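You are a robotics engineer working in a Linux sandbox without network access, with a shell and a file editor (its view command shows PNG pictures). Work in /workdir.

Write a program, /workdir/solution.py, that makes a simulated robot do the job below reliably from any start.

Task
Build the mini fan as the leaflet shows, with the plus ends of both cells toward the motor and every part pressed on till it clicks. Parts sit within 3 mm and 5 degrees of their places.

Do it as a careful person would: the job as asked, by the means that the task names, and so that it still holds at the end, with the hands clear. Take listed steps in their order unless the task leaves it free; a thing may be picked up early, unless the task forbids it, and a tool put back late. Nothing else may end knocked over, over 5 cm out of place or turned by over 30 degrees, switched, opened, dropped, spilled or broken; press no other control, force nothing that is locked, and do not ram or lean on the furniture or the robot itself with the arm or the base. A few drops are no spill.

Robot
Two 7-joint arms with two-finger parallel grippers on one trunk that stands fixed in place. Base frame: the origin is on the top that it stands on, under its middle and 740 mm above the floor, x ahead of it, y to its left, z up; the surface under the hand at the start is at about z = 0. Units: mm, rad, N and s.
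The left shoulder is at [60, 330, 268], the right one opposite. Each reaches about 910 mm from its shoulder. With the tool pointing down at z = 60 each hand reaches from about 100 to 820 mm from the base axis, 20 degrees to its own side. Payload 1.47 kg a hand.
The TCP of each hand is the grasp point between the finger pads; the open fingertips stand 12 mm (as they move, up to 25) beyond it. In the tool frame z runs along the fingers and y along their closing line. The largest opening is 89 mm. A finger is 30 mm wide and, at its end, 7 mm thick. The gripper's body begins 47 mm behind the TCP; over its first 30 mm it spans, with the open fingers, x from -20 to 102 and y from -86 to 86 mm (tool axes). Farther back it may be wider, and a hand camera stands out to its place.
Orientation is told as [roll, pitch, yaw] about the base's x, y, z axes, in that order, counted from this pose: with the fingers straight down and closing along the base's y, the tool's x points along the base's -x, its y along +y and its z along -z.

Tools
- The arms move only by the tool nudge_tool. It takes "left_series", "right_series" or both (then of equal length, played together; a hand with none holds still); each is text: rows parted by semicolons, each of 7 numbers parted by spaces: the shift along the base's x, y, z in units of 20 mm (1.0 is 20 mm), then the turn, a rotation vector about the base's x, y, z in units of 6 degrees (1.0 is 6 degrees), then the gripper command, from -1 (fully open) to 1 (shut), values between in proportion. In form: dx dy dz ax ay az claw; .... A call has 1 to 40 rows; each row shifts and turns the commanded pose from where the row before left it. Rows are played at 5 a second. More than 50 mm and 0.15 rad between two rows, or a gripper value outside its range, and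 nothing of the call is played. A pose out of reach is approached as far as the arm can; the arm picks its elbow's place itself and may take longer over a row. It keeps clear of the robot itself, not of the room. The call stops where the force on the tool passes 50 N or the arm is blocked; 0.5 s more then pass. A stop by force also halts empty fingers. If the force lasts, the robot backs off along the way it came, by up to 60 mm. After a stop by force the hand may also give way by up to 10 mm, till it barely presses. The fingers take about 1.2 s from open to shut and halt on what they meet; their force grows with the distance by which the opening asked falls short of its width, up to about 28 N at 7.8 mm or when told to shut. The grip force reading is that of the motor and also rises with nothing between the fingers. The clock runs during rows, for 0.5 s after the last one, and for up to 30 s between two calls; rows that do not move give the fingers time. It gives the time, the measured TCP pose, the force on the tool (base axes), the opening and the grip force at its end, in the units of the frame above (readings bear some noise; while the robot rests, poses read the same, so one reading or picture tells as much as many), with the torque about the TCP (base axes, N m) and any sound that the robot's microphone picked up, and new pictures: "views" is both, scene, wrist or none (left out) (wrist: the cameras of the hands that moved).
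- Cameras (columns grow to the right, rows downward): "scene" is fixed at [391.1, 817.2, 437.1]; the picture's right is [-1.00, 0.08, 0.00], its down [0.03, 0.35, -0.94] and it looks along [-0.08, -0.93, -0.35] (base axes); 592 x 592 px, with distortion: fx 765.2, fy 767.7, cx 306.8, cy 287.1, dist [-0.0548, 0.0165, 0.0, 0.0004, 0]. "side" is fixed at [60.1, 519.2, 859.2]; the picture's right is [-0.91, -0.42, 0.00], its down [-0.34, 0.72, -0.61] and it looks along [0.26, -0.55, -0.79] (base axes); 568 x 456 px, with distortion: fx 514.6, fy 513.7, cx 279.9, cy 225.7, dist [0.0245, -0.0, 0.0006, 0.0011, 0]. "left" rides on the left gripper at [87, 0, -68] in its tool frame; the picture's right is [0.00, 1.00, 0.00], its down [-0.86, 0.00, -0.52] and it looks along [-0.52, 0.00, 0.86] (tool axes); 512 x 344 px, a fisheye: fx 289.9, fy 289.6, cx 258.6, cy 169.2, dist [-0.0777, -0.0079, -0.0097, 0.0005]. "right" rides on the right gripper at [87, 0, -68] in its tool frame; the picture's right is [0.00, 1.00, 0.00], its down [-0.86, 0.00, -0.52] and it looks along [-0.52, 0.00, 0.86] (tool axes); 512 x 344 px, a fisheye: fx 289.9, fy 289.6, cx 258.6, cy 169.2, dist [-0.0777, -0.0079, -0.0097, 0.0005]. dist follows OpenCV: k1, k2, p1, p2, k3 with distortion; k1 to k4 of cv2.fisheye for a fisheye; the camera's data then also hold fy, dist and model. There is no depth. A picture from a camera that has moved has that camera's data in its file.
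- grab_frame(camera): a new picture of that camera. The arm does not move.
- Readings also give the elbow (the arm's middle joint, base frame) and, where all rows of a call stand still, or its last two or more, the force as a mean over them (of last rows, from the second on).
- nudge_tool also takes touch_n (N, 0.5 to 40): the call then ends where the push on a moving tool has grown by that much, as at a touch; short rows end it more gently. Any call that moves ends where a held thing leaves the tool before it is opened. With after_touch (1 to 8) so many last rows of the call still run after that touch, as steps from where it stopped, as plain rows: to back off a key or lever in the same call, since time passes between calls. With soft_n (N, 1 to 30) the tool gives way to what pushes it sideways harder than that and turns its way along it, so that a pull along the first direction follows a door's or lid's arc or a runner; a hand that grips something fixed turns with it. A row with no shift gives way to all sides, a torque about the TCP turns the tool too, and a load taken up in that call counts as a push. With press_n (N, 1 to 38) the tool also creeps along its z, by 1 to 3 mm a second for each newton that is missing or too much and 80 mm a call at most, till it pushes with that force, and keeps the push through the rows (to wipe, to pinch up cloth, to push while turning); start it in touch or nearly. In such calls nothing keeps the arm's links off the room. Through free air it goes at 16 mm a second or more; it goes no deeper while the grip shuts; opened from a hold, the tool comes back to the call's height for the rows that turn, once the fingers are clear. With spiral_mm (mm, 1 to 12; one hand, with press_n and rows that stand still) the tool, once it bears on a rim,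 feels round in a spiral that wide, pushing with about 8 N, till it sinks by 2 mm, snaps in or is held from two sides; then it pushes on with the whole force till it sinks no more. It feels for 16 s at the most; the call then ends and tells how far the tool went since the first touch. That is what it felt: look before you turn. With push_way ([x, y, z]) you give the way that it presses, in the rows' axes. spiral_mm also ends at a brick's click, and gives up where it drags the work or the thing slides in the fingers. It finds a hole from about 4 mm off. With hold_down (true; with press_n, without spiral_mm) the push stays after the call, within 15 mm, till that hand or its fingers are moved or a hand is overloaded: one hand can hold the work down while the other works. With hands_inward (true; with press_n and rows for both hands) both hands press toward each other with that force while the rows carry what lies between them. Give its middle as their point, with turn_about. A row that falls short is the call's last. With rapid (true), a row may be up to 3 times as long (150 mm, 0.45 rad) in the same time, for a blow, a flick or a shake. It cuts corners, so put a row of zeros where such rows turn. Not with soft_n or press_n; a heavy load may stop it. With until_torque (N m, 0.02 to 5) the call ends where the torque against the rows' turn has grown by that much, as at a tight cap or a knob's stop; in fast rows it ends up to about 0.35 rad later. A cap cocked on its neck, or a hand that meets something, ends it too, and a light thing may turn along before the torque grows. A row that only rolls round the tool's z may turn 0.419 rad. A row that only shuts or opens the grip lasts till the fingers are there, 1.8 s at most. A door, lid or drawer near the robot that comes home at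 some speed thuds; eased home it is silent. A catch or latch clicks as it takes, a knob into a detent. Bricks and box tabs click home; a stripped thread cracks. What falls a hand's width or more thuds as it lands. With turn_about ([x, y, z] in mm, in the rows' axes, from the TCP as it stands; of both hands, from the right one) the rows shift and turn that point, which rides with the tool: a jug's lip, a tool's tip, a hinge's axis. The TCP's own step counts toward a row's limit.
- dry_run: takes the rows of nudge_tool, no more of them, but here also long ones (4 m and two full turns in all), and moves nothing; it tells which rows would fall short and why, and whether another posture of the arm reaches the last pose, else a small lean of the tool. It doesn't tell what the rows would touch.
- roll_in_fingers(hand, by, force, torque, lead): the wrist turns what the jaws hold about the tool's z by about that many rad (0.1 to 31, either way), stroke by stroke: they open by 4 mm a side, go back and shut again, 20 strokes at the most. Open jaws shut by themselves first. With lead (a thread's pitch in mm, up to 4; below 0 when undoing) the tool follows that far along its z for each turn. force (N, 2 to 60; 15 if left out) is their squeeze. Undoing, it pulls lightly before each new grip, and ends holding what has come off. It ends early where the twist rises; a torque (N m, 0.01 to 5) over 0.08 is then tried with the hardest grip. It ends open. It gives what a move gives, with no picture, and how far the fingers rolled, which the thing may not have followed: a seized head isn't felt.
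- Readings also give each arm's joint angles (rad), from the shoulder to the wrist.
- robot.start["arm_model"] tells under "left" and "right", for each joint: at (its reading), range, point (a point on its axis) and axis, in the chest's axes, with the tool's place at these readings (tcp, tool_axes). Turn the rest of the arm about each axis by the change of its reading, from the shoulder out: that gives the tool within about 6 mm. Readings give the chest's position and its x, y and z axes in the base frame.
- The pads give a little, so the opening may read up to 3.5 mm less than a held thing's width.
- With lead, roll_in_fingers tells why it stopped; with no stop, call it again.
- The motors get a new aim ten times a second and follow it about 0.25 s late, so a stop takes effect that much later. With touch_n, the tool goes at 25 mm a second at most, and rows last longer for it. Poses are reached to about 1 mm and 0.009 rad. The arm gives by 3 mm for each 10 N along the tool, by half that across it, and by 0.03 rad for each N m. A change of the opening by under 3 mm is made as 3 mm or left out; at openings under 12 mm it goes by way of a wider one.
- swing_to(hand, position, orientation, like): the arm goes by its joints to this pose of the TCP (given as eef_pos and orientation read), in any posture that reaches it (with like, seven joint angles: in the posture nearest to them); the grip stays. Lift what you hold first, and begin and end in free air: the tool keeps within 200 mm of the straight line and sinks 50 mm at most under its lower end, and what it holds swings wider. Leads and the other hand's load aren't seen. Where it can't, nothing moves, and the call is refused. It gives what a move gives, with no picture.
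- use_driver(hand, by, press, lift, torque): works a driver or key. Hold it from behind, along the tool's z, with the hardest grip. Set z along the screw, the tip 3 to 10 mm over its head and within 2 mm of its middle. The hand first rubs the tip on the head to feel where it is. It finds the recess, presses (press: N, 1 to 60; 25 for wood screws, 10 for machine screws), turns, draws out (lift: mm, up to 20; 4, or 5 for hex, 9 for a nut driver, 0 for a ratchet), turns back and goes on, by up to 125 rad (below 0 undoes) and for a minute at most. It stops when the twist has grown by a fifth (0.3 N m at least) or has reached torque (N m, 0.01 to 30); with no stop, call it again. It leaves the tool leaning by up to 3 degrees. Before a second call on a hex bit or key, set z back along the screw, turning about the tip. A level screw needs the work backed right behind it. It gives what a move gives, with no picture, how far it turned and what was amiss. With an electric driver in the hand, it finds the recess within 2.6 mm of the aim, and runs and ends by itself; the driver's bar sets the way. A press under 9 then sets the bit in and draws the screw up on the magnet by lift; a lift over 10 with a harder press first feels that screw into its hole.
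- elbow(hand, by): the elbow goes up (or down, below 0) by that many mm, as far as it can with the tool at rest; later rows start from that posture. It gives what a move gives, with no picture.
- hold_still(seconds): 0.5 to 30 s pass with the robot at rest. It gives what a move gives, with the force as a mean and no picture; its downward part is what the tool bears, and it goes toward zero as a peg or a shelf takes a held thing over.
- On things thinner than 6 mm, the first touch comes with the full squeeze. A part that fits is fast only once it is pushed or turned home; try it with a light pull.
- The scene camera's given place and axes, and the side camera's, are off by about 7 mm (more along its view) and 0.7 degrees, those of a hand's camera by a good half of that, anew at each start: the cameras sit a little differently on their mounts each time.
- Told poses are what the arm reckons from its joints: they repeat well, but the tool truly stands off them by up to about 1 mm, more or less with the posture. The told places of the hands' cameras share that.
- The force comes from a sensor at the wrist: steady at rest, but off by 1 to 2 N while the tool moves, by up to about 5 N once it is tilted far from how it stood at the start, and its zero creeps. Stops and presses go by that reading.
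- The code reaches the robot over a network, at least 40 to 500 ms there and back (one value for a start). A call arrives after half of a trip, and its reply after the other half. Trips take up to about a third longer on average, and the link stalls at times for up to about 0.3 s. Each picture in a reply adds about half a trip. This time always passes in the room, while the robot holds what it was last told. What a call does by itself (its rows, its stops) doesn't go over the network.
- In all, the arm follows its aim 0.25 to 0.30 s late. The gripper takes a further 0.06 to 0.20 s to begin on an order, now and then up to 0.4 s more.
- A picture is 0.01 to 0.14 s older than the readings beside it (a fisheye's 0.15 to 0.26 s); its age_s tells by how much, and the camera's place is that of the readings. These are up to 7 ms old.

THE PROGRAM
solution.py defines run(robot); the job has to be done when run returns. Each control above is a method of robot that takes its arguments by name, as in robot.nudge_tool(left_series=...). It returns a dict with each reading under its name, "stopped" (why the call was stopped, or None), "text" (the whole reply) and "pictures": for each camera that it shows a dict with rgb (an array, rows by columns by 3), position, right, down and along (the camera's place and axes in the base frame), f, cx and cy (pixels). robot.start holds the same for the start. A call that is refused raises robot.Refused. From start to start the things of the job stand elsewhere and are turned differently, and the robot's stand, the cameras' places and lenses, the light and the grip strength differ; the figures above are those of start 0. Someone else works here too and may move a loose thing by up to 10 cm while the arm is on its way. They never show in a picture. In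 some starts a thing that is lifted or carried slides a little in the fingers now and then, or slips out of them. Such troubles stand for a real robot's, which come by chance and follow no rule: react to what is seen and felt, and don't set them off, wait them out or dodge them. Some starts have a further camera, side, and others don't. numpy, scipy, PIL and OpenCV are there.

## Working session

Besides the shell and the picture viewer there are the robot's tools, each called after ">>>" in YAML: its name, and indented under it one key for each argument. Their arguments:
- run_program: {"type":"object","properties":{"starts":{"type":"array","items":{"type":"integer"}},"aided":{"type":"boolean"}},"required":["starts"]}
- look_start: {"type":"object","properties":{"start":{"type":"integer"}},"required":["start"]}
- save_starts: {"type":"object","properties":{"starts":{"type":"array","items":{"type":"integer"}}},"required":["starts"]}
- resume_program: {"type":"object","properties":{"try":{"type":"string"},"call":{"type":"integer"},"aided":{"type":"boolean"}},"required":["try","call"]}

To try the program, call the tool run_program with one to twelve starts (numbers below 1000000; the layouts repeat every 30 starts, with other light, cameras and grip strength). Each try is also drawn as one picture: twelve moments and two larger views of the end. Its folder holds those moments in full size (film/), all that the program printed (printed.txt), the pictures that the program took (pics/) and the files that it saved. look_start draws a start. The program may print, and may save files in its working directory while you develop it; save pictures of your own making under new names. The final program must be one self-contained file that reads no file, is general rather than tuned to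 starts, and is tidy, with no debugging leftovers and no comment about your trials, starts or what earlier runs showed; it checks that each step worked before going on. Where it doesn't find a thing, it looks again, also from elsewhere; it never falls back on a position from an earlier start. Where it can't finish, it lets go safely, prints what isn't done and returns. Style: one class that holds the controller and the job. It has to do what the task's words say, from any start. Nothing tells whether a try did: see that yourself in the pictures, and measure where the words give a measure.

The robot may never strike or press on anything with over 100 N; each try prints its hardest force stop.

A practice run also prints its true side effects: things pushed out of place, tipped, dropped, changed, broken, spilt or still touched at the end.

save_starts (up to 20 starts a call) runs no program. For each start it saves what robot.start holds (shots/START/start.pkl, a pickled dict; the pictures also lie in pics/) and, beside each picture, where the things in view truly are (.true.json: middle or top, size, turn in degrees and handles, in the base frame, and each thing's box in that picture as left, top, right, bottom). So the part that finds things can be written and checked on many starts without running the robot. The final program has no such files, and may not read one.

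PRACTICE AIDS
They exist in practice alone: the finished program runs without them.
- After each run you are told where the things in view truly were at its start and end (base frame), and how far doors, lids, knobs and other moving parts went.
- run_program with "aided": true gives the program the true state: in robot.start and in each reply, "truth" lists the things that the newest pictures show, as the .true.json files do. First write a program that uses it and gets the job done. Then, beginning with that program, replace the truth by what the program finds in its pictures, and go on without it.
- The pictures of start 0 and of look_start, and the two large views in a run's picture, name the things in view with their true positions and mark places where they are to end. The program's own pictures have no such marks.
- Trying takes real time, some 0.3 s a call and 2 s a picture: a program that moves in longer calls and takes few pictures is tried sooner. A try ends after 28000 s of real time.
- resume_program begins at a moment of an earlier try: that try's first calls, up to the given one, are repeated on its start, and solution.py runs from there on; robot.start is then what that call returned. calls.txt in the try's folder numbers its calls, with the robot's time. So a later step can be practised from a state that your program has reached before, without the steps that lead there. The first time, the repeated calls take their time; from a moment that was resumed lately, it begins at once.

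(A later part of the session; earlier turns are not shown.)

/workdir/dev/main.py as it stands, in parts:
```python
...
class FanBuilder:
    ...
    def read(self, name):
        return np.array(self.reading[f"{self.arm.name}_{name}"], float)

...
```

```bash
cd /workdir && sed -n 380,720p dev/main.py
```

```text
    @staticmethod
    def sample(image, pixels):
        return cv2.remap(image, pixels.astype(np.float32), None, cv2.INTER_LINEAR)

    def plan(self, view, image, height):
        """An image of a view laid out on the map, for things at this height over the board."""
        points = np.dstack([MAP, np.full(MAP.shape[:2], view.arm.floor + height)])
        return self.sample(image, self.project(view, points))

    @staticmethod
    def blobs(mask):
        """Middle, length, breadth and heading of each patch on the map."""
        for contour in cv2.findContours(mask.astype(np.uint8), cv2.RETR_EXTERNAL, cv2.CHAIN_APPROX_SIMPLE)[0]:
            box = cv2.boxPoints(cv2.minAreaRect(contour))[:, ::-1] + MAP[0, 0]
            short, long = sorted((box[1] - box[0], box[2] - box[1]), key=np.linalg.norm)
            yield Record(xy=box.mean(0), length=np.linalg.norm(long) + 1, breadth=np.linalg.norm(short) + 1,
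                         yaw=math.atan2(long[1], long[0]))

    @staticmethod
    def on_map(image, points):
        cell = np.clip(np.rint(np.asarray(points)[..., :2] - MAP[0, 0]), 0, np.array(image.shape) - 1).astype(int)
        return image[cell[..., 0], cell[..., 1]]

    def bare(self, views):
        """The places on the map where the board is bare, by the first view that shows them."""
        seen = np.zeros(MAP.shape[:2])
        for view in views:
            seen = np.where(seen > 0.99, seen, self.plan(view, 1 + view.masks["board"], 0))
        return cv2.morphologyEx(cv2.medianBlur((seen > 1.5).astype(np.uint8), 3), cv2.MORPH_OPEN, np.ones((7, 7)))

    def free_spot(self, views, near, radius):
        room = cv2.distanceTransform(self.bare(views), cv2.DIST_L2, 3)
        cost = np.linalg.norm(MAP - near[:2], axis=2) + 50 * np.maximum(radius - room, 0)
        cost += 5 * np.maximum(np.abs(np.linalg.norm(MAP - self.arm.shoulder, axis=2) - 420) - 170, 0)
        return MAP[np.unravel_index(cost.argmin(), cost.shape)]

    def overview(self, number=0):
        x, y, yaw = OVERVIEWS[number]
        self.swing(frame([x, y * self.arm.side, 300], yaw * UP))
        self.grip(FULL_OPENING)
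        self.wide_view = self.look()

    # ------------------------------------------------------------------ the stick and the cameras

    def sight_stick(self, view):
        """The stick's rough pose: the long thing on the board, with its white switch toward the motor."""
        contours = cv2.findContours(self.bare([view]), cv2.RETR_EXTERNAL, cv2.CHAIN_APPROX_SIMPLE)[0]
        if not contours:
            return None
        hull = cv2.convexHull(max(contours, key=cv2.contourArea))
        board = cv2.fillConvexPoly(np.zeros_like(self.board), hull, 1)
        cv2.fillConvexPoly(self.board, cv2.convexHull(cv2.findNonZero(self.board | board)), 1)
        things = cv2.erode(board, np.ones((9, 9))) & (self.plan(view, view.masks["board"], 8) < 0.5)
        white = cv2.blur(self.plan(view, view.masks["grey"] * view.rgb.mean(2), 14), (9, 9))
        for blob in self.blobs(cv2.morphologyEx(things, cv2.MORPH_OPEN, np.ones((5, 5)))):
            if abs(blob.length - STICK.length) < 30 and abs(blob.breadth - STICK.breadth) < 20:
                poses = [frame([*blob.xy, self.arm.floor], yaw * UP) @ frame([-STICK.middle, 0, 0])
                         for yaw in (blob.yaw, blob.yaw + math.pi)]
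                switch = [[x, y, 0] for x in range(67, 88, 2) for y in (-4, 0, 4)]
                return max(poses, key=lambda pose: self.on_map(white, placed(pose, switch)).max())
        return None

    def signs(self, view, reach):
        """The signs of the cell holder that a view shows, as (view, sign, pixel), sought this far round."""
        signs = SIGNS[2 * sum(part.free == 0 for part in self.done):]
        if not len(signs):
            return []
        scale = 3
        half = np.array([reach + 48, reach + 12]) * scale
        cells = np.stack(np.indices(2 * half + 1), -1)

        def pixels(cells):
            points = np.concatenate([(cells - half) / scale, np.full_like(cells[..., :1], SIGNS[0, 2], float)], -1)
            return self.project(view, placed(self.arm.stick, points))

        image = self.sample(view.rgb.mean(2), pixels(cells))
        disc = cv2.getStructuringElement(cv2.MORPH_ELLIPSE, (6 * scale + 1,) * 2)
        spots = cv2.morphologyEx(cv2.GaussianBlur(image, (0, 0), 1), cv2.MORPH_TOPHAT, disc)
        spots = cv2.GaussianBlur(spots, (0, 0), 1.3 * scale) - cv2.GaussianBlur(spots, (0, 0), 3 * scale)
        spots = cv2.dilate(np.sqrt(np.maximum(spots, 0)), np.ones((5, 5)))
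        n, matches = reach * scale, []
        for angle in np.radians(np.linspace(-reach, reach, 11) / 4):
            pattern = np.rint(placed(spin(angle), signs)[:, :2] * scale).astype(int) + half
            score = sum(spots[i - n:i + n + 1, j - n:j + n + 1] for i, j in pattern)
            matches.append((score.max(), pattern + np.unravel_index(score.argmax(), score.shape) - n))
        found = []
        for sign, middle in zip(signs, max(matches, key=lambda match: match[0])[1]):
            for _ in range(4):
                distance = np.linalg.norm(cells - middle, axis=2) / scale
                inner, rim = distance <= 4, (distance > 4) & (distance < 5.2)
                slope = np.dstack([cells - middle, np.ones(image.shape)])
                rest = image - slope @ np.linalg.lstsq(slope[rim], image[rim], rcond=None)[0]
                peak = rest[inner].max()
                weight = np.maximum(rest[inner] - 0.3 * peak, 1e-9)
                middle = weight @ cells[inner] / weight.sum()
            if peak > max(20, 6 * rest[rim].std()):
                found.append((view, sign, pixels(middle)))
        return found

    def adjust(self, signs, stick_play, mount_play):
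        """Moves the stick, and the camera on its mount, until the signs lie where they were seen."""
        arm, stick, mount = self.arm, self.arm.stick, self.arm.mount
        play = np.r_[stick_play * np.array([1, 1, 0.01]), mount_play * np.array([1, 1, 1.5, 0.002, 0.002, 0.002])]

        def errors(change):
            x, y, yaw, *rest = change * play
            arm.stick, arm.mount = stick @ frame([x, y, 0], yaw * UP), mount + rest
            misses = [self.project(view, placed(arm.stick, sign)) - pixel for view, sign, pixel in signs]
            return np.r_[np.ravel(misses) / 0.3, change]

        misses = errors(least_squares(errors, np.zeros(9), loss="soft_l1").x)[:-9] * 0.3
        return np.linalg.norm(misses.reshape(-1, 2), axis=1)

    def feel_board(self, xy):
        """Takes the board's height from a touch with the fingertips."""
        opening, yaw = 30, self.arm.side * math.pi / 2
        self.swing(self.stand(xy, 135, yaw))
        self.grip(opening)
        self.move(self.stand(xy, self.fingertip(opening) + 30, yaw))
        self.move(self.stand(xy, self.fingertip(opening) + 6, yaw), step=4, touch_n=5)
        self.shift(2 * UP)
        idle = self.read("contact_force")
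        for _ in range(25):
            self.shift(-1.2 * UP)
            if self.read("contact_force")[2] - idle[2] > 3:
                self.arm.floor = self.pose[2, 3] - self.fingertip(opening)
                self.rise(90)
                self.grip(FULL_OPENING)
                return
        raise RuntimeError("the board was not felt")

    def calibrate(self):
        """Finds the board's height, the stick and the camera's place on the hand."""
        arm = self.arm
        for number in range(len(OVERVIEWS)):
            if number:
                self.overview(number)
            arm.stick, arm.glare = self.sight_stick(self.wide_view), self.wide_view.glare
            if arm.stick is None:
                continue
            beside = placed(arm.stick, [-40 * arm.side, 70, 0])
            self.feel_board(self.free_spot([self.wide_view], beside, 35))
            arm.stick[2, 3] = arm.floor
            signs = []
            for turn, ahead, height in ((90, 40, 95), (180, 55, 90), (180, 15, 47), (90, 20, 47),
                                        (0, 15, 47), (0, 55, 90)):
                pose = arm.stick @ spin(math.pi / 2 + arm.side * math.radians(turn)) @ frame([ahead, 0, height])
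                self.move(pose, step=45)
                signs += self.signs(self.look(), 18 if len(signs) < 7 else 8)
                if signs:
                    stick, arm.mount = arm.stick, np.zeros(6)
                    misses = self.adjust(signs, 20, 4)
            if signs and np.sum(misses < 1) >= 15:
                self.adjust([sign for sign, miss in zip(signs, misses) if miss < 1.5], 20, 4)
                return
            arm.mount = np.zeros(6)
        raise RuntimeError("the stick was not found")

    def inspect(self, part):
        """Looks at the stick near a part's seat, and follows it where it has shifted in its cradle."""
        self.rise(100)
        self.grip(FULL_OPENING)
        self.move(self.stand(placed(self.arm.stick, [0.55 * part.seat[0], 0, 0]), 105, self.arm.side * math.pi / 2))
        view, before = self.look(), self.arm.stick
        signs = self.signs(view, 3)
        if len(signs) > 1 and self.adjust(signs, 0.6, 0).max() > 1.5:
            self.arm.stick = before
        return view

    # ------------------------------------------------------------------ finding parts

    def outline(self, view, shapes, pose):
        """For each shape: its colour, points on its visible edge, their pixels and their outward directions."""
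        local = np.linalg.inv(self.camera(view)) @ pose

        def straight(points):
            seen = placed(local, points)
            return (seen[:, :2] / np.maximum(seen[:, 2:], 1) * view.f).astype(np.float32)

        whole = cv2.convexHull(straight(np.vstack([points for _, _, points in shapes])))
        for kind, colour, points in shapes:
            if kind in ("face", "hole") and local[:3, 2] @ local[:3, 3] > 0:
                continue
            hull = cv2.convexHull(straight(points), returnPoints=False)[:, 0]
            loop = points if kind == "seam" else points[np.r_[hull, hull[0]]]
            run = np.r_[0, np.cumsum(np.linalg.norm(np.diff(straight(loop), axis=0), axis=1))]
            at = np.linspace(0, run[-1], int(np.clip(run[-1] / 3, 24, 120)), endpoint=False)
            edge, onward = (np.stack([np.interp(s, run, values) for values in loop.T], 1) for s in (at, at + 0.1))
            pixels = self.project(view, placed(pose, edge))
            along = self.project(view, placed(pose, onward)) - pixels
            outward = along[:, ::-1] * [1, -1] / np.maximum(np.linalg.norm(along, axis=1), 1e-9)[:, None]
            keep = self.in_view(view, pixels)
            if kind == "solid":
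                keep &= [cv2.pointPolygonTest(whole, point, True) < 0.7 for point in straight(edge).tolist()]
            if keep.any():
                yield (kind, colour), edge[keep], pixels[keep], outward[keep] * (-1 if kind == "hole" else 1)

    def edges(self, view, colour, pixels, outward, reach):
        """How many pixels outward of each point its colour ends, and whether it does so clearly."""
        steps = np.arange(-reach - 3, reach + 3.1, 0.5)
        lines = pixels[:, None] + outward[:, None] * steps[:, None]
        inside, n = self.sample(view.masks[colour], lines), len(steps) - 12
        drop = sum(inside[:, 6 - k:6 - k + n] - inside[:, 6 + k:6 + k + n] for k in (1, 2, 3, 4)) / 4
        best, each = np.argmax(drop - 0.25 * np.abs(steps[6:-6]) / reach, axis=1), np.arange(len(pixels))
        across = self.sample(view.rgb, lines)[each[:, None], best[:, None] + np.arange(1, 12)]
        own = across[:, :4].mean(1) + 1
        change = own - across[:, -2:].mean(1)
        change -= 0.93 * own * ((change * own).sum(1) / (own * own).sum(1))[:, None]  # shading is no edge
        slope = np.maximum(np.einsum("nkc,nc->nk", -np.diff(across, axis=1), change), 0) ** 2 + 1e-6
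        return steps[best + 6] + slope @ np.arange(-2.25, 2.3, 0.5) / slope.sum(1), drop[each, best] > 0.5

    def fit(self, part, views, start, spread, reaches=(7, 5, 3, 3)):
        """The pose near a start at which a part's outline lies on the edges, and the share of it that does."""
        spread, change = np.array(spread, float), np.zeros(6)
        if part.free is not None:
            spread[3 + part.free] = 0.001
        prior, probes = np.diag(spread ** -2), np.array([0.1] * 3 + [0.002] * 3)

        def moved(by):
            return start @ frame(by[:3], by[3:])

        for reach in reaches:
            found, nearby = [], [moved(change + probe) for probe in np.diag(probes)]
            for view in views:
                for (kind, colour), edge, pixels, outward in self.outline(view, part.shapes, moved(change)):
                    shifts = self.project(view, np.stack([placed(pose, edge) for pose in nearby])) - pixels
                    found.append(((shifts * outward).sum(2).T / probes, np.full(len(edge), kind + colour),
                                  *self.edges(view, colour, pixels, outward, reach)))
            if not found:
                return start, 0
            slopes, shape, offset, clear = map(np.concatenate, zip(*found))
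            miss = offset
            for _ in range(6):
                weighted = slopes.T * (clear * 4 / (reach ** 2 + 25 * miss ** 2))
                step = np.linalg.solve(weighted @ slopes + prior, weighted @ offset - prior @ change)
                miss = offset - slopes @ step
            change += step
        good = clear & (np.abs(miss) < 1.4)
        names = {kind + colour for kind, colour, _ in part.shapes}
        return moved(change), sum(good[shape == name].mean() for name in set(shape)) / len(names)

    def seat(self, part):
        return self.arm.stick @ frame(part.seat)

    def surface(self, xy):
        """The height of the board, or of the table beside it."""
        return self.arm.floor - BOARD_THICKNESS * (self.on_map(self.board, xy) == 0)

    def far_edge(self):
        return MAP[self.board > 0][:, 0].max()

    def single_out(self, mask, blob, length, breadth):
        """Where one part lies in a patch that two touching parts have made."""
        places = MAP[mask & (np.linalg.norm(MAP - blob.xy, axis=2) < blob.length / 2)]
        body = grid(np.linspace(-0.45, 0.45, 9) * length, np.linspace(-0.3, 0.3, 3) * breadth, 0)
        options = []
        for yaw in np.radians(range(0, 180, 10)):
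            inner, outer = (self.on_map(mask, places[:, None] + placed(spin(yaw), points)[:, :2]).mean(1)
                            for points in (body, body * [1.4, 2.4, 1]))
            score = inner - 0.5 * outer
            options.append(Record(score=score.max(), xy=places[score.argmax()], yaw=yaw, length=length,
                                  breadth=breadth))
        return max(options, key=lambda option: option.score)

    def sight(self, part, view):
        """Patches in a view that may be the part; first the likeliest, or a cell that lies on the holder."""
        height, length, breadth = part.blob
        height += self.surface(MAP) - self.arm.floor
        colour, twins = part.shapes[0][1], part.free == 0
        mask = self.plan(view, view.masks[colour], height) > 0.51
        mask &= MAP[..., 0] < self.far_edge() + 45  # the leaflet's pictures stand behind the board
        if colour == "grey":
            mask &= cv2.dilate(self.plan(view, view.masks["blue"], height), np.ones((25, 25))) < 0.5
        ranked = []
        for blob in self.blobs(cv2.morphologyEx(mask.astype(np.uint8), cv2.MORPH_OPEN, np.ones((2, 2)))):
            if twins and 1.6 < blob.length * blob.breadth / length / breadth < 6:
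                blob = self.single_out(mask, blob, length, breadth)
            misfit = abs(math.log(blob.length / length)) + abs(math.log(blob.breadth / breadth))
            if misfit < 0.95:
                rank = misfit + self.over_stick(blob.xy) * (-1 if twins else 1)
                ranked.append((rank + 2 * (self.surface(blob.xy) < self.arm.floor), blob))
        return [blob for _, blob in sorted(ranked, key=lambda entry: entry[0])]

    def over_stick(self, xy):
        x, y = (xy - self.arm.stick[:2, 3]) @ self.arm.stick[:2, :2]
        return abs(x - STICK.middle) < STICK.length / 2 and abs(y) < STICK.breadth / 2 + 5

    def match(self, part, views, blob):
        """The pose at which a part fits the patch that shows it best, and the share of its outline that fits."""
        floor, ahead = self.surface(blob.xy), heading(self.arm.stick)
        middle = part.shapes[0][2].mean(0) * [1, 1, 0]
        if part.free == 2:
            starts = [spin(ahead)] + [spin(ahead + k * math.pi / 2) @ frame(turn=[0.45, 0, 0]) for k in range(4)]
        else:
            turns = range(0, 360 if abs(middle[0]) > 1 else 180, 180 if blob.length > 2 * blob.breadth else 30)
            starts = [spin(blob.yaw + math.radians(turn)) @ frame(-middle) for turn in turns]
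        base = frame([*blob.xy, floor + part.rests[-1]])
        pose, share = max((self.fit(part, views, base @ start, LOOSE, (20, 14, 10, 7, 5, 3, 3)) for start in starts),
                          key=lambda result: result[1])
        if part.free == 2:
            pose = frame(pose[:3, 3], shortest_turn(UP, pose[:3, 2])) @ spin(ahead)
        elif part.free == 0:
            pose = frame(pose[:3, 3], heading(pose) * UP) @ frame(turn=[0, -math.asin(pose[2, 0]), 0])
        elif abs(middle[0]) < 1 and math.cos(heading(pose) - ahead) < 0:
            pose = pose @ spin(math.pi)
        for rest in part.rests:
            if tilt(pose) < 0.25 and abs(pose[2, 3] - floor - rest) < 4.5:
                level = self.fit(part, views, frame([*pose[:2, 3], floor + rest], heading(pose) * UP), LEVEL)
                if level[1] > share - 0.15:
                    return level
        return pose, share

    def hollow(self, part, view, pose):
        """Whether a view shows the shade of a part's inside where its closed top should be."""
        pixels = self.project(view, placed(pose, part.lid))
        light = self.sample(view.rgb.max(2), pixels[None])[0, self.in_view(view, pixels)]
        return len(light) > 0 and light.min() < 0.65 * light.max()

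    def locate(self, part, views, blob):
        """The way a part lies (itself, or one of its falls) and its pose; None where no outline fits."""
        found = []
        for lie in [part] + part.falls * (self.attempt > 0):
            pose, share = self.match(lie, views, blob)
            if share < (0.35 if lie is part and self.over_stick(blob.xy) else 0.5):
                continue
            if self.attempt > 0 and lie.lid is not None and self.hollow(lie, views[0], pose):
                continue
            found.append((share + 0.1 * (lie is part) + 0.2 * (tilt(pose) < 0.001), lie, pose))
        return max(found, key=lambda result: result[0])[1:] if found else None

    def survey(self, part, xy):
        """Locates a part from two close views of a place."""
        yaw = self.arm.side * math.pi / 2
        ahead = min(85 - part.blob[1] / 2, 55) * spin(yaw)[:2, 0]
        self.swing(self.stand(xy + ahead, 120, yaw))
        above = self.look()
        blobs = [blob for blob in self.sight(part, above) if np.linalg.norm(blob.xy - xy) < 30]
        if not blobs:
            return None
        self.move(self.stand(blobs[0].xy, 75, yaw))
```

```bash
cd /workdir && sed -n 720,1062p dev/main.py
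```

```text
        self.move(self.stand(blobs[0].xy, 75, yaw))
        self.near_views = [above, self.look()]
        return self.locate(part, self.near_views, blobs[0])

    def effort(self, arm, xy):
        """How ill an arm suits a place: by its distance, a change of hands and a dazzled camera."""
        distance = np.linalg.norm(xy - arm.shoulder)
        return distance + 80 * (arm is not self.arm) + 700 * arm.glare * (arm.glare > 0.4) + 1000 * (distance > 650)

    def change_to(self, arm, part):
        if arm is not self.arm:
            self.use(arm)
            self.swing(self.stand(arm.stick[:2, 3], 135, arm.side * math.pi / 2))
            self.inspect(part)

    def search(self, part, arms, overviews):
        """Looks for a part from these overviews (None: the last one), and closely with the best of these arms."""
        for number in overviews:
            if number is not None:
                self.overview(number)
            for blob in self.sight(part, self.wide_view)[:1 if number is None else 3]:
                self.change_to(min(arms, key=lambda arm: self.effort(arm, blob.xy)), part)
                found = self.survey(part, blob.xy)
                if found:
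                    return found
        return None

    def find(self, part):
        """How and where a part lies; where it is hard to find, each hand searches by itself."""
        found = self.search(part, self.arms, [None] * (self.attempt == 0) + [0, 0, 1, 2])
        for arm in self.arms:
            if not found:
                self.change_to(arm, part)
                found = self.search(part, [arm], range(len(OVERVIEWS)))
        if not found:
            raise RuntimeError(f"the {part.name} was not found")
        return found

    # ------------------------------------------------------------------ taking and fitting parts

    def finger_points(self, opening):
        """The corners and sides of both fingertips, in the hand's frame."""
        return np.array([[x, side * (opening / 2 + y), -self.fingertip(opening)]
                         for x in (-15, -7, 0, 7, 15) for y in (0, 8) for side in (1, -1)])

    def obstacles(self, xy):
        """A map of how badly things are in the fingertips' way round a place."""
        bare = self.bare(self.near_views)
        if self.on_map(self.board, xy):
            return self.bumps + cv2.morphologyEx(self.board & (1 - bare), cv2.MORPH_OPEN, np.ones((10, 10)))
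        leaflet = np.maximum(MAP[..., 0] - xy[0] - 7, 0) * (xy[0] > self.far_edge() - 5)
        return self.bumps + 2 * cv2.dilate(bare, np.ones((3, 3))) + 0.1 * leaflet

    def grasps(self, part, pose):
        """Ways to take a part, the best first."""
        obstacles, nominal = self.obstacles(pose[:2, 3]), self.arm.side * math.pi / 2
        out = np.r_[pose[:2, 3] - self.arm.shoulder, 0]
        outward = np.cross(UP, out) / np.linalg.norm(out)
        least = max(185 - np.linalg.norm(out), 0) / 230  # near its own column the arm needs a lean
        options = []
        for (turn, width), aside, gap, extra in product(part.grips, part.asides, (20, 9, 5), (0, 0.08, 0.17)):
            opening, usual = min(width + gap, FULL_OPENING), width == part.width
            pinch = pose @ spin(math.radians(turn)) @ frame([aside, 0, part.tips + 3])
            axis = np.eye(3)[0 if part.free == 0 and usual else 1]  # a lean about this keeps the pads on the part
            gain = pinch[:3, :3] @ axis @ outward
            hand = pinch @ frame(turn=axis * math.copysign(least + extra, gain))
            hand = hand @ frame((self.fingertip(width) - 3) * UP)
            low = placed(hand, self.finger_points(width + 4))[:, 2].min() - self.surface(pose[:2, 3])
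            hand = frame(max(1 - low, 0) * UP) @ hand
            tips = placed(hand, self.finger_points(opening))
            cost = 10 * self.on_map(obstacles, tips).mean() + 4 / gap + 2 * max(1 - low, 0)
            cost += 0.6 * (aside != 0) + 0.02 * abs(aside) + 0.6 * (not usual)
            cost += 30 * extra + 20 * (least + extra) * (1 - abs(gain)) + 20 * abs(pinch[2, 1])
            cost += 0.5 * abs(wrap(heading(hand) - nominal)) + 20 * max(abs(self.wrist(hand)) - 2.7, 0)
            cost += 2 * abs(math.sin(math.radians(turn))) * (part.free is None)
            options.append(Record(cost=cost, hand=hand, opening=opening, width=width, tips=tips,
                                  plain=usual and aside == 0))
        return sorted(options, key=lambda option: option.cost)

    def holding(self):
        """Whether the part is still between the fingers."""
        if self.held and self.read("opening") < self.held.grasp.width - 5:
            self.held = None
        return self.held is not None

    def let_go(self, back=25):
        self.held = None
        self.grip(min(self.read("opening") + 14, FULL_OPENING))
        self.move(self.pose @ frame(back * UP), step=12)

    def shun(self, grasp):
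        """Marks the places of the fingertips of a grasp that failed."""
        self.bumps += 0.3 * np.any([np.abs(MAP - tip[:2]).max(2) < 3 for tip in grasp.tips], 0)

    def pick(self, part, pose):
        """Takes hold of a part and notes how it lies in the hand; False if that failed."""
        for grasp in self.grasps(part, pose)[:80]:
            above = grasp.hand @ frame(45 * UP)
            if self.in_reach(above, grasp.hand):
                break
        else:
            raise RuntimeError(f"the {part.name} is out of reach")
        self.arm.claw = 1 - 2 * grasp.opening / FULL_OPENING
        self.move(above)
        if not self.land(grasp.hand):
            self.shun(grasp)
            return False
        spread = LEVEL if tilt(pose) < 0.01 else HELD_BY_RIM
        seen, share = self.fit(part, [self.look()], pose, spread)
        if share < 0.35 or np.linalg.norm(seen[:3, 3] - pose[:3, 3]) > 3:
            self.shun(grasp)
            return False
        self.grip(0)
        view = self.look()
        if abs(self.read("opening") - grasp.width) > 4:
            self.shun(grasp)
            self.let_go()
            return False
        if part.slack is HELD_BY_FLATS and grasp.width == part.width:
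            across = view.hand[:3, 1] * np.sign(view.hand[:3, 1] @ seen[:3, 1])
            seen[:3, :3] = Rotation.from_rotvec(shortest_turn(seen[:3, 1], across)).as_matrix() @ seen[:3, :3]
            spread = np.minimum(spread, (3, 3, 3, 0.004, 0.15, 0.004))
        pose, inward = self.fit(part, [view], seen, spread)[0], np.linalg.inv(view.hand)
        look = self.fit(part, [view], pose, part.slack)[0]
        self.held = Record(part=part, grasp=grasp, pose=inward @ pose, look=inward @ look)
        return True

    def check_hold(self):
        """Looks at the held part and follows it where it has slid in the fingers."""
        held, view = self.held, self.look()
        before = view.hand @ held.look
        now, share = self.fit(held.part, [view], before, held.part.slack, (24, 16, 10, 7, 5, 3, 3))
        points = held.part.shapes[0][2]
        shift = self.project(view, placed(now, points)) - self.project(view, placed(before, points))
        if share > 0.4 and np.linalg.norm(shift, axis=1).max() > 2.2:
            look = np.linalg.inv(view.hand) @ now
            held.pose, held.look = look @ np.linalg.inv(held.look) @ held.pose, look

    def hand_for(self, place):
        """The hand's pose at which the held part is at a place; a round part turns as suits the hand."""
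        part, pose = self.held.part, self.held.pose
        if part.free is not None:
            flip = pose[0, 0] < 0 if part.free == 0 else place[1, 0] * self.arm.side < 0
            plain = spin(math.pi * flip)
            turn = shortest_turn(plain[:3, part.free], pose[:3, part.free])
            pose = frame(pose[:3, 3], turn) @ plain
        return place @ np.linalg.inv(pose)

    def carry(self, hand):
        """Lifts the held part over all that is on its way and takes it above a hand pose."""
        start, end, socket = self.pose[:2, 3], hand[:2, 3], self.seat(MOTOR)[:2, 3]
        gap = np.linalg.norm(np.linspace(start, end, 50) - socket, axis=1).min() - self.held.part.blob[1] / 2
        clear = 9 + (min(STICK.head, 34 + 3 * len(self.done)) if gap < 45 and self.done else STICK.height)
        body = placed(self.held.pose, np.vstack([points for _, _, points in self.held.part.shapes]))
        body = np.vstack([body, self.finger_points(self.held.grasp.width)])
        height = clear - min((body @ pose[2, :3]).min() for pose in (self.pose, hand))
        above = hand.copy()
        above[2, 3] = max(self.arm.floor + height, self.pose[2, 3])
        return self.rise(height, step=15) and self.holding() and self.move(above, step=25) and self.holding()

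    def push(self, part, home, most, lowest=-2.5):
        """Feels its way straight down to a pose, giving way sideways, until the part clicks or will not go.

        Ends with the push taken off, at the latest at the lowest height over the pose, and tells that height.
        """
        idle, aim = self.read("contact_force"), self.pose[:3, 3]
        outward = (aim[:2] - self.arm.shoulder) / np.linalg.norm(aim[:2] - self.arm.shoulder)
        touched, load, height = False, 0, math.inf
        for _ in range(45):
            force, off = self.read("contact_force") - idle, self.pose[:3, 3] - home[:3, 3]
            height = off[2]
            limit = most if height < part.guided else part.gentle
            if self.clicked() and height < 2 or force[2] > limit or height < lowest:
                break
            if self.held and not self.holding():
                break
            touching = np.linalg.norm(force) > 1.2
            touched |= touching
            sideways = 0.12 * force[:2] if touching else -0.5 * off[:2] * (not touched)
            bearing = force[2] if force[2] > 1 else 0
            sideways, load = sideways - 0.23 * (bearing - load) * outward, bearing  # the arm bends outward under load
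            step = np.r_[sideways, -2 if not touched else -1 if force[2] < 5 else -1.5]
            aim = aim + step
            if not self.shift(step):
                aim = self.pose[:3, 3]
        self.shift(self.pose[:3, 3] - aim)
        return height

    def set_down(self):
        """Stands the held part on a bare spot of the board and lets go."""
        part = self.held.part
        spot = self.free_spot(self.near_views, self.pose[:3, 3], part.blob[1] / 2 + 25)
        hand = self.hand_for(frame([*spot, self.arm.floor + part.rests[0]], heading(self.arm.stick) * UP))
        if self.carry(hand) and self.move(frame(6 * UP) @ hand, step=5, touch_n=5):
            self.move(frame(-3 * UP) @ hand, step=1, touch_n=3)
        self.let_go()

    def turn_over(self, part):
        """Holds a fallen part out to the other hand, which takes it the right way up and stands it down."""
        held, giver = self.held, self.arm
        taker = next(arm for arm in self.arms if arm is not giver)
        second = frame([held.part.second, 0, part.tips - 3 + self.fingertip(part.width)])
        relative = held.pose @ spin(-heading(held.pose)) @ held.part.upright @ second
        meeting = frame([390, 0, giver.floor + 190], [taker.side * -math.pi / 2, 0, 0])
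        meeting = meeting @ spin(math.pi * (taker.side > 0))
        if not (self.rise(170) and self.holding()):
            return
        self.swing(meeting @ np.linalg.inv(relative))
        if self.holding():
            hand = taker.stick @ np.linalg.inv(giver.stick) @ self.pose @ relative
            self.arm, self.held, taker.parked = taker, None, False
            self.grip(min(part.width + 30, FULL_OPENING))
            self.swing(hand @ frame(60 * UP))
            if self.land(hand):
                self.grip(0)
            if -4 < self.read("opening") - part.width < 7:
                self.arm, held = giver, Record(part=part, grasp=Record(width=part.width), pose=np.linalg.inv(second))
            self.let_go(60)
            self.park()
            self.arm, self.held = taker if self.arm is giver else giver, held
        self.swing(self.stand(meeting[:2, 3], 170, self.arm.side * math.pi / 2))
        if self.holding():
            self.set_down()

    def awkward(self, hand):
        """Whether the fingers would be in the way at the seat with the hand so."""
        return tilt(hand) > 0.2 or abs((np.linalg.inv(self.arm.stick) @ hand)[1, 0]) > 0.55

    def straighten(self, place):
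        """Turns the held part to its place's heading where it has turned between the fingers."""
        for _ in range(3):
            self.check_hold()
            pose = self.pose @ self.held.pose
            twist = wrap(heading(place) - heading(pose))
            if abs(twist) < 0.03:
                return
            self.move(frame(pose[:3, 3], twist * UP) @ frame(-pose[:3, 3]) @ self.pose)

    def insert(self, part):
        """Takes the held part to its seat and pushes it in; True if it was left there."""
        if not self.awkward(self.hand_for(self.seat(part))):
            for along, across in ((0, 0), (0, 0), (1.3, 0), (-1.3, 0), (0, 1.3), (0, -1.3), (2.6, 0), (-2.6, 0)):
                place = self.seat(part) @ frame([along, across, 0])
                if not self.carry(self.hand_for(place)):
                    break
                self.check_hold()
                home = self.hand_for(place)
                if not self.holding() or self.awkward(home):
                    break
                self.land(frame((part.entry + 2.5) * UP) @ home)
                if part is DISH:  # the motor leaves it room to turn, and the catch keeps it as it then is
                    self.push(part, home, part.gentle, lowest=part.guided)
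                    if not self.holding():
                        break
                    self.straighten(place)
                height = self.push(part, self.hand_for(place), 22)
                if not self.holding():
                    break
                if self.clicked() or height < part.guided:
                    self.let_go()
                    return True
        if self.holding():
            self.set_down()
        return False

    def press(self, part):
        """Presses a part that sits in its seat home with the fingertips."""
        home = self.seat(part) @ frame((part.top + self.fingertip(part.thumb)) * UP)
        home = frame(home[:3, 3], self.arm.side * math.pi / 2 * UP)
        self.grip(part.thumb)
        self.move(frame(35 * UP) @ home)
        self.land(frame((part.guided + 4) * UP) @ home)
        self.push(part, home, 28)
        self.move(frame(25 * UP) @ self.pose, step=12)

    def sits(self, part, pose):
        """Whether a part is in its seat: home if it has clicked, else ready to be pressed."""
        off = np.linalg.inv(self.seat(part)) @ pose
        above, slant, twist = (3, 0.09, 0.08) if self.clicked() else (part.guided + 1, 0.14, 0.05)
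        axis = 0 if part.free == 0 else 2
        return (np.hypot(*off[:2, 3]) < 2.5 and -3 < off[2, 3] < above and off[axis, axis] > math.cos(slant)
                and (part.free is not None or abs(off[1, 0]) < twist))

    def build_in(self, part):
        """Fits one part, starting over whenever it is lost or will not go in."""
        self.sounds, self.bumps[:] = [], 0
        at_seat, presses = False, 0
        for self.attempt in range(16):
            if at_seat:
                pose, share = self.fit(part, [self.inspect(part)], self.seat(part), SEATED)
                at_seat = share > 0.3 and self.sits(part, pose) and (self.clicked() or presses < 2)
            if not at_seat:
                lie, pose = self.find(part)
                at_seat = lie is part and self.sits(part, pose)
                if not at_seat and self.clicked() and np.linalg.norm((pose - self.seat(part))[:2, 3]) < 4:
                    self.askew.append(part)  # a pull on it would only lift the stick out of its cradle
                    at_seat = True
            if at_seat and self.clicked():
                self.done.append(part)
                return
            if at_seat and presses < 3:
                self.press(part)
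                presses += 1
                continue
            at_seat, presses = False, 0
            if self.pick(lie, pose):
                if not self.held.grasp.plain:
                    self.set_down()
                elif lie is part:
                    at_seat = self.insert(part)
                else:
                    self.turn_over(part)
            self.held = None
            self.rise(90)
        raise RuntimeError(f"the {part.name} did not click home")

    # ------------------------------------------------------------------ the job

    def run(self):
        try:
            for self.arm in self.arms:
                self.park()
            for arm in self.arms:
                self.use(arm)
                self.calibrate()
            for part in PARTS:
                self.build_in(part)
            print("The fan is built: all seven parts have clicked.")
        except (RuntimeError, self.robot.Refused) as trouble:
            print(f"Stopped: {trouble}. Not fitted:", ", ".join(part.name for part in PARTS[len(self.done):]))
        for part in self.askew:
            print(f"Not right: the {part.name} seems to have clicked on askew.")
        try:
            if self.holding():
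                self.set_down()
            for self.arm in sorted(self.arms, key=lambda arm: arm is not self.arm):
                self.park()
        except (RuntimeError, self.robot.Refused) as trouble:
            print(f"The hands could not be parked: {trouble}.")


def run(robot):
    FanBuilder(robot).run()
```

```bash
cd /workdir && cp dev/main.py solution.py && python -c "import ast,sys; ast.parse(open('solution.py').read())" && md5sum solution.py && grep -nE "open\(|truth|pickle|import os" solution.py
```

```text
415bbb0a0fc57c091a9a98977e7d6778  solution.py
```

>>> run_program:
  starts: [100,101,102,103,104,105,106,107,108,109,110,111]

```text
start 100: the program ran to its end; ended at 571 s after 448 calls; force stops 0; side effects: none; picture: runs/036_start100/film.png
truly, at the start (base frame, mm): fan motor middle [280.0, -195.0, 42.0], turned -90.0 degrees; guard dish middle [285.0, -270.0, 31.0], turned -90.0 degrees; fan propeller middle [370.0, -190.0, 41.0], turned -90.0 degrees; guard cage middle [385.0, -270.0, 36.0], turned -90.0 degrees; blue cell middle [265.0, 180.0, 32.0], turned -90.0 degrees; blue cell middle [315.0, 180.0, 32.0], turned -90.0 degrees; battery cover middle [420.0, 180.0, 35.0], turned -90.0 degrees; fan stick middle [358.0, -5.0, 38.0], turned -90.0 degrees; mini fan board middle [350.0, -25.0, 21.0], turned -90.0 degrees; mini fan leaflet middle [618.0, -61.0, 133.0], turned -88.0 degrees
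truly, at the end (base frame, mm): fan motor middle [352.0, -86.0, 45.0], turned -90.0 degrees; guard dish middle [352.0, -86.0, 47.0], turned -90.0 degrees; fan propeller middle [352.0, -86.0, 61.0], turned -90.0 degrees; guard cage middle [352.0, -86.0, 60.0], turned -90.0 degrees; blue cell middle [360.0, 2.0, 45.0], turned -90.0 degrees; blue cell middle [360.0, 58.0, 45.0], turned -90.0 degrees; battery cover middle [360.0, 30.0, 45.0], turned -90.0 degrees
The fan is built: all seven parts have clicked.

start 101: the program ran to its end; ended at 585 s after 415 calls; force stops 0; side effects: none; picture: runs/036_start101/film.png
truly, at the start (base frame, mm): fan motor middle [280.0, -145.0, 42.0], turned -90.0 degrees; guard dish middle [285.0, -220.0, 31.0], turned -90.0 degrees; fan propeller middle [370.0, -140.0, 41.0], turned -90.0 degrees; guard cage middle [385.0, -220.0, 36.0], turned -90.0 degrees; blue cell middle [265.0, 230.0, 32.0], turned -90.0 degrees; blue cell middle [315.0, 230.0, 32.0], turned -90.0 degrees; battery cover middle [420.0, 230.0, 35.0], turned -90.0 degrees; fan stick middle [357.0, 45.0, 38.0], turned -90.0 degrees; mini fan board middle [350.0, 25.0, 21.0], turned -90.0 degrees; mini fan leaflet middle [613.0, 20.0, 133.0], turned -91.0 degrees
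truly, at the end (base frame, mm): fan motor middle [352.0, -36.0, 45.0], turned -91.0 degrees; guard dish middle [352.0, -36.0, 47.0], turned -90.0 degrees; fan propeller middle [352.0, -36.0, 61.0], turned -90.0 degrees; guard cage middle [352.0, -36.0, 60.0], turned -89.0 degrees; blue cell middle [360.0, 52.0, 45.0], turned -91.0 degrees; blue cell middle [360.0, 108.0, 45.0], turned -91.0 degrees; battery cover middle [360.0, 80.0, 45.0], turned -91.0 degrees
The fan is built: all seven parts have clicked.

start 102: the program ran to its end; ended at 445 s after 397 calls; force stops 0; side effects: none; picture: runs/036_start102/film.png
truly, at the start (base frame, mm): fan motor middle [280.0, -145.0, 42.0], turned -90.0 degrees; guard dish middle [285.0, -220.0, 31.0], turned -90.0 degrees; fan propeller middle [370.0, -140.0, 41.0], turned -90.0 degrees; guard cage middle [385.0, -220.0, 36.0], turned -90.0 degrees; blue cell middle [265.0, 230.0, 32.0], turned -90.0 degrees; blue cell middle [315.0, 230.0, 32.0], turned -90.0 degrees; battery cover middle [420.0, 230.0, 35.0], turned -90.0 degrees; fan stick middle [357.0, 45.0, 38.0], turned -90.0 degrees; mini fan board middle [350.0, 25.0, 21.0], turned -90.0 degrees; mini fan leaflet middle [625.0, 76.0, 133.0], turned -89.0 degrees
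truly, at the end (base frame, mm): fan motor middle [352.0, -36.0, 45.0], turned -90.0 degrees; guard dish middle [352.0, -36.0, 47.0], turned -90.0 degrees; fan propeller middle [352.0, -36.0, 61.0], turned -90.0 degrees; guard cage middle [352.0, -36.0, 60.0], turned -90.0 degrees; blue cell middle [360.0, 52.0, 44.0], turned -91.0 degrees; blue cell middle [360.0, 108.0, 44.0], turned -90.0 degrees; battery cover middle [360.0, 80.0, 45.0], turned -90.0 degrees
The fan is built: all seven parts have clicked.

start 103: the program ran to its end; ended at 550 s after 438 calls; force stops 0; side effects: none; picture: runs/036_start103/film.png
truly, at the start (base frame, mm): fan motor middle [230.0, -145.0, 42.0], turned -90.0 degrees; guard dish middle [235.0, -220.0, 31.0], turned -90.0 degrees; fan propeller middle [320.0, -140.0, 41.0], turned -90.0 degrees; guard cage middle [335.0, -220.0, 36.0], turned -90.0 degrees; blue cell middle [215.0, 230.0, 32.0], turned -90.0 degrees; blue cell middle [265.0, 230.0, 32.0], turned -90.0 degrees; battery cover middle [370.0, 230.0, 35.0], turned -90.0 degrees; mini fan leaflet middle [571.0, 36.0, 133.0], turned -89.0 degrees; fan stick middle [307.0, 45.0, 38.0], turned -90.0 degrees; mini fan board middle [300.0, 25.0, 21.0], turned -90.0 degrees
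truly, at the end (base frame, mm): fan motor middle [302.0, -36.0, 45.0], turned -91.0 degrees; guard dish middle [302.0, -36.0, 47.0], turned -90.0 degrees; fan propeller middle [302.0, -36.0, 61.0], turned -89.0 degrees; guard cage middle [302.0, -36.0, 60.0], turned -90.0 degrees; blue cell middle [310.0, 108.0, 44.0], turned -90.0 degrees; blue cell middle [310.0, 52.0, 44.0], turned -90.0 degrees; battery cover middle [310.0, 80.0, 45.0], turned -91.0 degrees
The fan is built: all seven parts have clicked.

start 104: the program ran to its end; ended at 509 s after 430 calls; force stops 0; side effects: none; picture: runs/036_start104/film.png
truly, at the start (base frame, mm): fan motor middle [280.0, -145.0, 42.0], turned -90.0 degrees; guard dish middle [285.0, -220.0, 31.0], turned -90.0 degrees; fan propeller middle [370.0, -140.0, 41.0], turned -90.0 degrees; guard cage middle [385.0, -220.0, 36.0], turned -90.0 degrees; blue cell middle [265.0, 230.0, 32.0], turned -90.0 degrees; blue cell middle [315.0, 230.0, 32.0], turned -90.0 degrees; battery cover middle [420.0, 230.0, 35.0], turned -90.0 degrees; mini fan leaflet middle [619.0, 39.0, 133.0], turned -91.0 degrees; fan stick middle [357.0, 45.0, 38.0], turned -90.0 degrees; mini fan board middle [350.0, 25.0, 21.0], turned -90.0 degrees
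truly, at the end (base frame, mm): fan motor middle [353.0, -36.0, 45.0], turned -90.0 degrees; guard dish middle [353.0, -36.0, 47.0], turned -90.0 degrees; fan propeller middle [353.0, -36.0, 61.0], turned -90.0 degrees; guard cage middle [353.0, -36.0, 60.0], turned -90.0 degrees; blue cell middle [361.0, 52.0, 44.0], turned -90.0 degrees; blue cell middle [361.0, 108.0, 45.0], turned -90.0 degrees; battery cover middle [361.0, 80.0, 45.0], turned -90.0 degrees
The fan is built: all seven parts have clicked.

start 105: the program ran to its end; ended at 509 s after 453 calls; force stops 0; side effects: none; picture: runs/036_start105/film.png
truly, at the start (base frame, mm): fan motor middle [230.0, -95.0, 42.0], turned -90.0 degrees; guard dish middle [235.0, -170.0, 31.0], turned -90.0 degrees; fan propeller middle [320.0, -90.0, 41.0], turned -90.0 degrees; guard cage middle [335.0, -170.0, 36.0], turned -90.0 degrees; blue cell middle [215.0, 280.0, 32.0], turned -90.0 degrees; blue cell middle [265.0, 280.0, 32.0], turned -90.0 degrees; battery cover middle [370.0, 280.0, 35.0], turned -90.0 degrees; mini fan leaflet middle [566.0, 85.0, 133.0], turned -89.0 degrees; fan stick middle [307.0, 95.0, 38.0], turned -90.0 degrees; mini fan board middle [300.0, 75.0, 21.0], turned -90.0 degrees
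truly, at the end (base frame, mm): fan motor middle [302.0, 14.0, 45.0], turned -89.0 degrees; guard dish middle [302.0, 14.0, 47.0], turned -93.0 degrees; fan propeller middle [302.0, 14.0, 61.0], turned -90.0 degrees; guard cage middle [302.0, 14.0, 60.0], turned -90.0 degrees; blue cell middle [310.0, 158.0, 45.0], turned -90.0 degrees; blue cell middle [310.0, 102.0, 45.0], turned -90.0 degrees; battery cover middle [310.0, 130.0, 45.0], turned -90.0 degrees
The fan is built: all seven parts have clicked.

start 106: the program ran to its end; ended at 550 s after 473 calls; force stops 0; side effects: none; picture: runs/036_start106/film.png
truly, at the start (base frame, mm): fan motor middle [280.0, -145.0, 42.0], turned -90.0 degrees; guard dish middle [285.0, -220.0, 31.0], turned -90.0 degrees; fan propeller middle [370.0, -140.0, 41.0], turned -90.0 degrees; guard cage middle [385.0, -220.0, 36.0], turned -90.0 degrees; blue cell middle [265.0, 230.0, 32.0], turned -90.0 degrees; blue cell middle [315.0, 230.0, 32.0], turned -90.0 degrees; battery cover middle [420.0, 230.0, 35.0], turned -90.0 degrees; fan stick middle [357.0, 45.0, 38.0], turned -90.0 degrees; mini fan board middle [350.0, 25.0, 21.0], turned -90.0 degrees; mini fan leaflet middle [620.0, 63.0, 133.0], turned -91.0 degrees
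truly, at the end (base frame, mm): fan motor middle [353.0, -36.0, 45.0], turned -90.0 degrees; guard dish middle [353.0, -36.0, 47.0], turned -89.0 degrees; fan propeller middle [353.0, -36.0, 61.0], turned -93.0 degrees; guard cage middle [353.0, -36.0, 60.0], turned -90.0 degrees; blue cell middle [360.0, 108.0, 44.0], turned -89.0 degrees; blue cell middle [360.0, 52.0, 45.0], turned -90.0 degrees; battery cover middle [360.0, 80.0, 45.0], turned -90.0 degrees
The fan is built: all seven parts have clicked.

start 107: the program ran to its end; ended at 523 s after 447 calls; force stops 0; side effects: none; picture: runs/036_start107/film.png
truly, at the start (base frame, mm): fan motor middle [280.0, -145.0, 42.0], turned -90.0 degrees; guard dish middle [285.0, -220.0, 31.0], turned -90.0 degrees; fan propeller middle [370.0, -140.0, 41.0], turned -90.0 degrees; guard cage middle [385.0, -220.0, 36.0], turned -90.0 degrees; blue cell middle [265.0, 230.0, 32.0], turned -90.0 degrees; blue cell middle [315.0, 230.0, 32.0], turned -90.0 degrees; battery cover middle [420.0, 230.0, 35.0], turned -90.0 degrees; fan stick middle [357.0, 45.0, 38.0], turned -90.0 degrees; mini fan board middle [350.0, 25.0, 21.0], turned -90.0 degrees; mini fan leaflet middle [631.0, 63.0, 133.0], turned -91.0 degrees
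truly, at the end (base frame, mm): fan motor middle [352.0, -36.0, 45.0], turned -91.0 degrees; guard dish middle [352.0, -36.0, 47.0], turned -90.0 degrees; fan propeller middle [352.0, -36.0, 61.0], turned -89.0 degrees; guard cage middle [352.0, -36.0, 60.0], turned -89.0 degrees; blue cell middle [360.0, 52.0, 44.0], turned -90.0 degrees; blue cell middle [360.0, 108.0, 45.0], turned -90.0 degrees; battery cover middle [360.0, 80.0, 45.0], turned -90.0 degrees
The fan is built: all seven parts have clicked.

start 108: the program ran to its end; ended at 638 s after 478 calls; force stops 0; side effects: none; picture: runs/036_start108/film.png
truly, at the start (base frame, mm): fan motor middle [280.0, -145.0, 42.0], turned -90.0 degrees; guard dish middle [285.0, -220.0, 31.0], turned -90.0 degrees; fan propeller middle [370.0, -140.0, 41.0], turned -90.0 degrees; guard cage middle [385.0, -220.0, 36.0], turned -90.0 degrees; blue cell middle [265.0, 230.0, 32.0], turned -90.0 degrees; blue cell middle [315.0, 230.0, 32.0], turned -90.0 degrees; battery cover middle [420.0, 230.0, 35.0], turned -90.0 degrees; fan stick middle [357.0, 45.0, 38.0], turned -90.0 degrees; mini fan leaflet middle [617.0, 49.0, 133.0], turned -91.0 degrees; mini fan board middle [350.0, 25.0, 21.0], turned -90.0 degrees
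truly, at the end (base frame, mm): fan motor middle [352.0, -36.0, 45.0], turned -90.0 degrees; guard dish middle [352.0, -36.0, 47.0], turned -90.0 degrees; fan propeller middle [352.0, -36.0, 61.0], turned -89.0 degrees; guard cage middle [352.0, -36.0, 60.0], turned -90.0 degrees; blue cell middle [360.0, 52.0, 44.0], turned -90.0 degrees; blue cell middle [360.0, 108.0, 44.0], turned -90.0 degrees; battery cover middle [360.0, 80.0, 45.0], turned -90.0 degrees
The fan is built: all seven parts have clicked.

start 109: the program ran to its end; ended at 502 s after 462 calls; force stops 0; side effects: none; picture: runs/036_start109/film.png
truly, at the start (base frame, mm): fan motor middle [280.0, -145.0, 42.0], turned -90.0 degrees; guard dish middle [285.0, -220.0, 31.0], turned -90.0 degrees; fan propeller middle [370.0, -140.0, 41.0], turned -90.0 degrees; guard cage middle [385.0, -220.0, 36.0], turned -90.0 degrees; blue cell middle [265.0, 230.0, 32.0], turned -90.0 degrees; blue cell middle [315.0, 230.0, 32.0], turned -90.0 degrees; battery cover middle [420.0, 230.0, 35.0], turned -90.0 degrees; fan stick middle [357.0, 45.0, 38.0], turned -90.0 degrees; mini fan board middle [350.0, 25.0, 21.0], turned -90.0 degrees; mini fan leaflet middle [615.0, -14.0, 133.0], turned -90.0 degrees
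truly, at the end (base frame, mm): fan motor middle [353.0, -36.0, 45.0], turned -90.0 degrees; guard dish middle [353.0, -36.0, 47.0], turned -90.0 degrees; fan propeller middle [353.0, -36.0, 61.0], turned -90.0 degrees; guard cage middle [353.0, -36.0, 60.0], turned -89.0 degrees; blue cell middle [360.0, 108.0, 45.0], turned -90.0 degrees; blue cell middle [360.0, 52.0, 44.0], turned -90.0 degrees; battery cover middle [360.0, 80.0, 45.0], turned -90.0 degrees
The fan is built: all seven parts have clicked.

start 110: the program ran to its end; ended at 516 s after 482 calls; force stops 0; side effects: none; picture: runs/036_start110/film.png
truly, at the start (base frame, mm): fan motor middle [280.0, -145.0, 42.0], turned -90.0 degrees; guard dish middle [285.0, -220.0, 31.0], turned -90.0 degrees; fan propeller middle [370.0, -140.0, 41.0], turned -90.0 degrees; guard cage middle [385.0, -220.0, 36.0], turned -90.0 degrees; blue cell middle [265.0, 230.0, 32.0], turned -90.0 degrees; blue cell middle [315.0, 230.0, 32.0], turned -90.0 degrees; battery cover middle [420.0, 230.0, 35.0], turned -90.0 degrees; fan stick middle [357.0, 45.0, 38.0], turned -90.0 degrees; mini fan board middle [350.0, 25.0, 21.0], turned -90.0 degrees; mini fan leaflet middle [619.0, 31.0, 133.0], turned -89.0 degrees
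truly, at the end (base frame, mm): fan motor middle [353.0, -36.0, 45.0], turned -89.0 degrees; guard dish middle [353.0, -36.0, 47.0], turned -90.0 degrees; fan propeller middle [353.0, -36.0, 61.0], turned -90.0 degrees; guard cage middle [353.0, -36.0, 60.0], turned -89.0 degrees; blue cell middle [360.0, 52.0, 45.0], turned -89.0 degrees; blue cell middle [360.0, 108.0, 45.0], turned -90.0 degrees; battery cover middle [360.0, 80.0, 45.0], turned -90.0 degrees
The fan is built: all seven parts have clicked.

start 111: the program ran to its end; ended at 561 s after 423 calls; force stops 0; side effects: none; picture: runs/036_start111/film.png
truly, at the start (base frame, mm): fan motor middle [280.0, -45.0, 42.0], turned -90.0 degrees; guard dish middle [285.0, -120.0, 31.0], turned -90.0 degrees; fan propeller middle [370.0, -40.0, 41.0], turned -90.0 degrees; guard cage middle [385.0, -120.0, 36.0], turned -90.0 degrees; blue cell middle [265.0, 330.0, 32.0], turned -90.0 degrees; blue cell middle [315.0, 330.0, 32.0], turned -90.0 degrees; battery cover middle [420.0, 330.0, 35.0], turned -90.0 degrees; mini fan leaflet middle [620.0, 167.0, 133.0], turned -93.0 degrees; fan stick middle [357.0, 145.0, 38.0], turned -90.0 degrees; mini fan board middle [350.0, 125.0, 21.0], turned -90.0 degrees
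truly, at the end (base frame, mm): fan motor middle [353.0, 63.0, 45.0], turned -90.0 degrees; guard dish middle [353.0, 63.0, 47.0], turned -90.0 degrees; fan propeller middle [353.0, 63.0, 61.0], turned -90.0 degrees; guard cage middle [353.0, 63.0, 60.0], turned -89.0 degrees; blue cell middle [360.0, 151.0, 45.0], turned -90.0 degrees; blue cell middle [360.0, 207.0, 44.0], turned -90.0 degrees; battery cover middle [360.0, 179.0, 45.0], turned -90.0 degrees
The fan is built: all seven parts have clicked.
```

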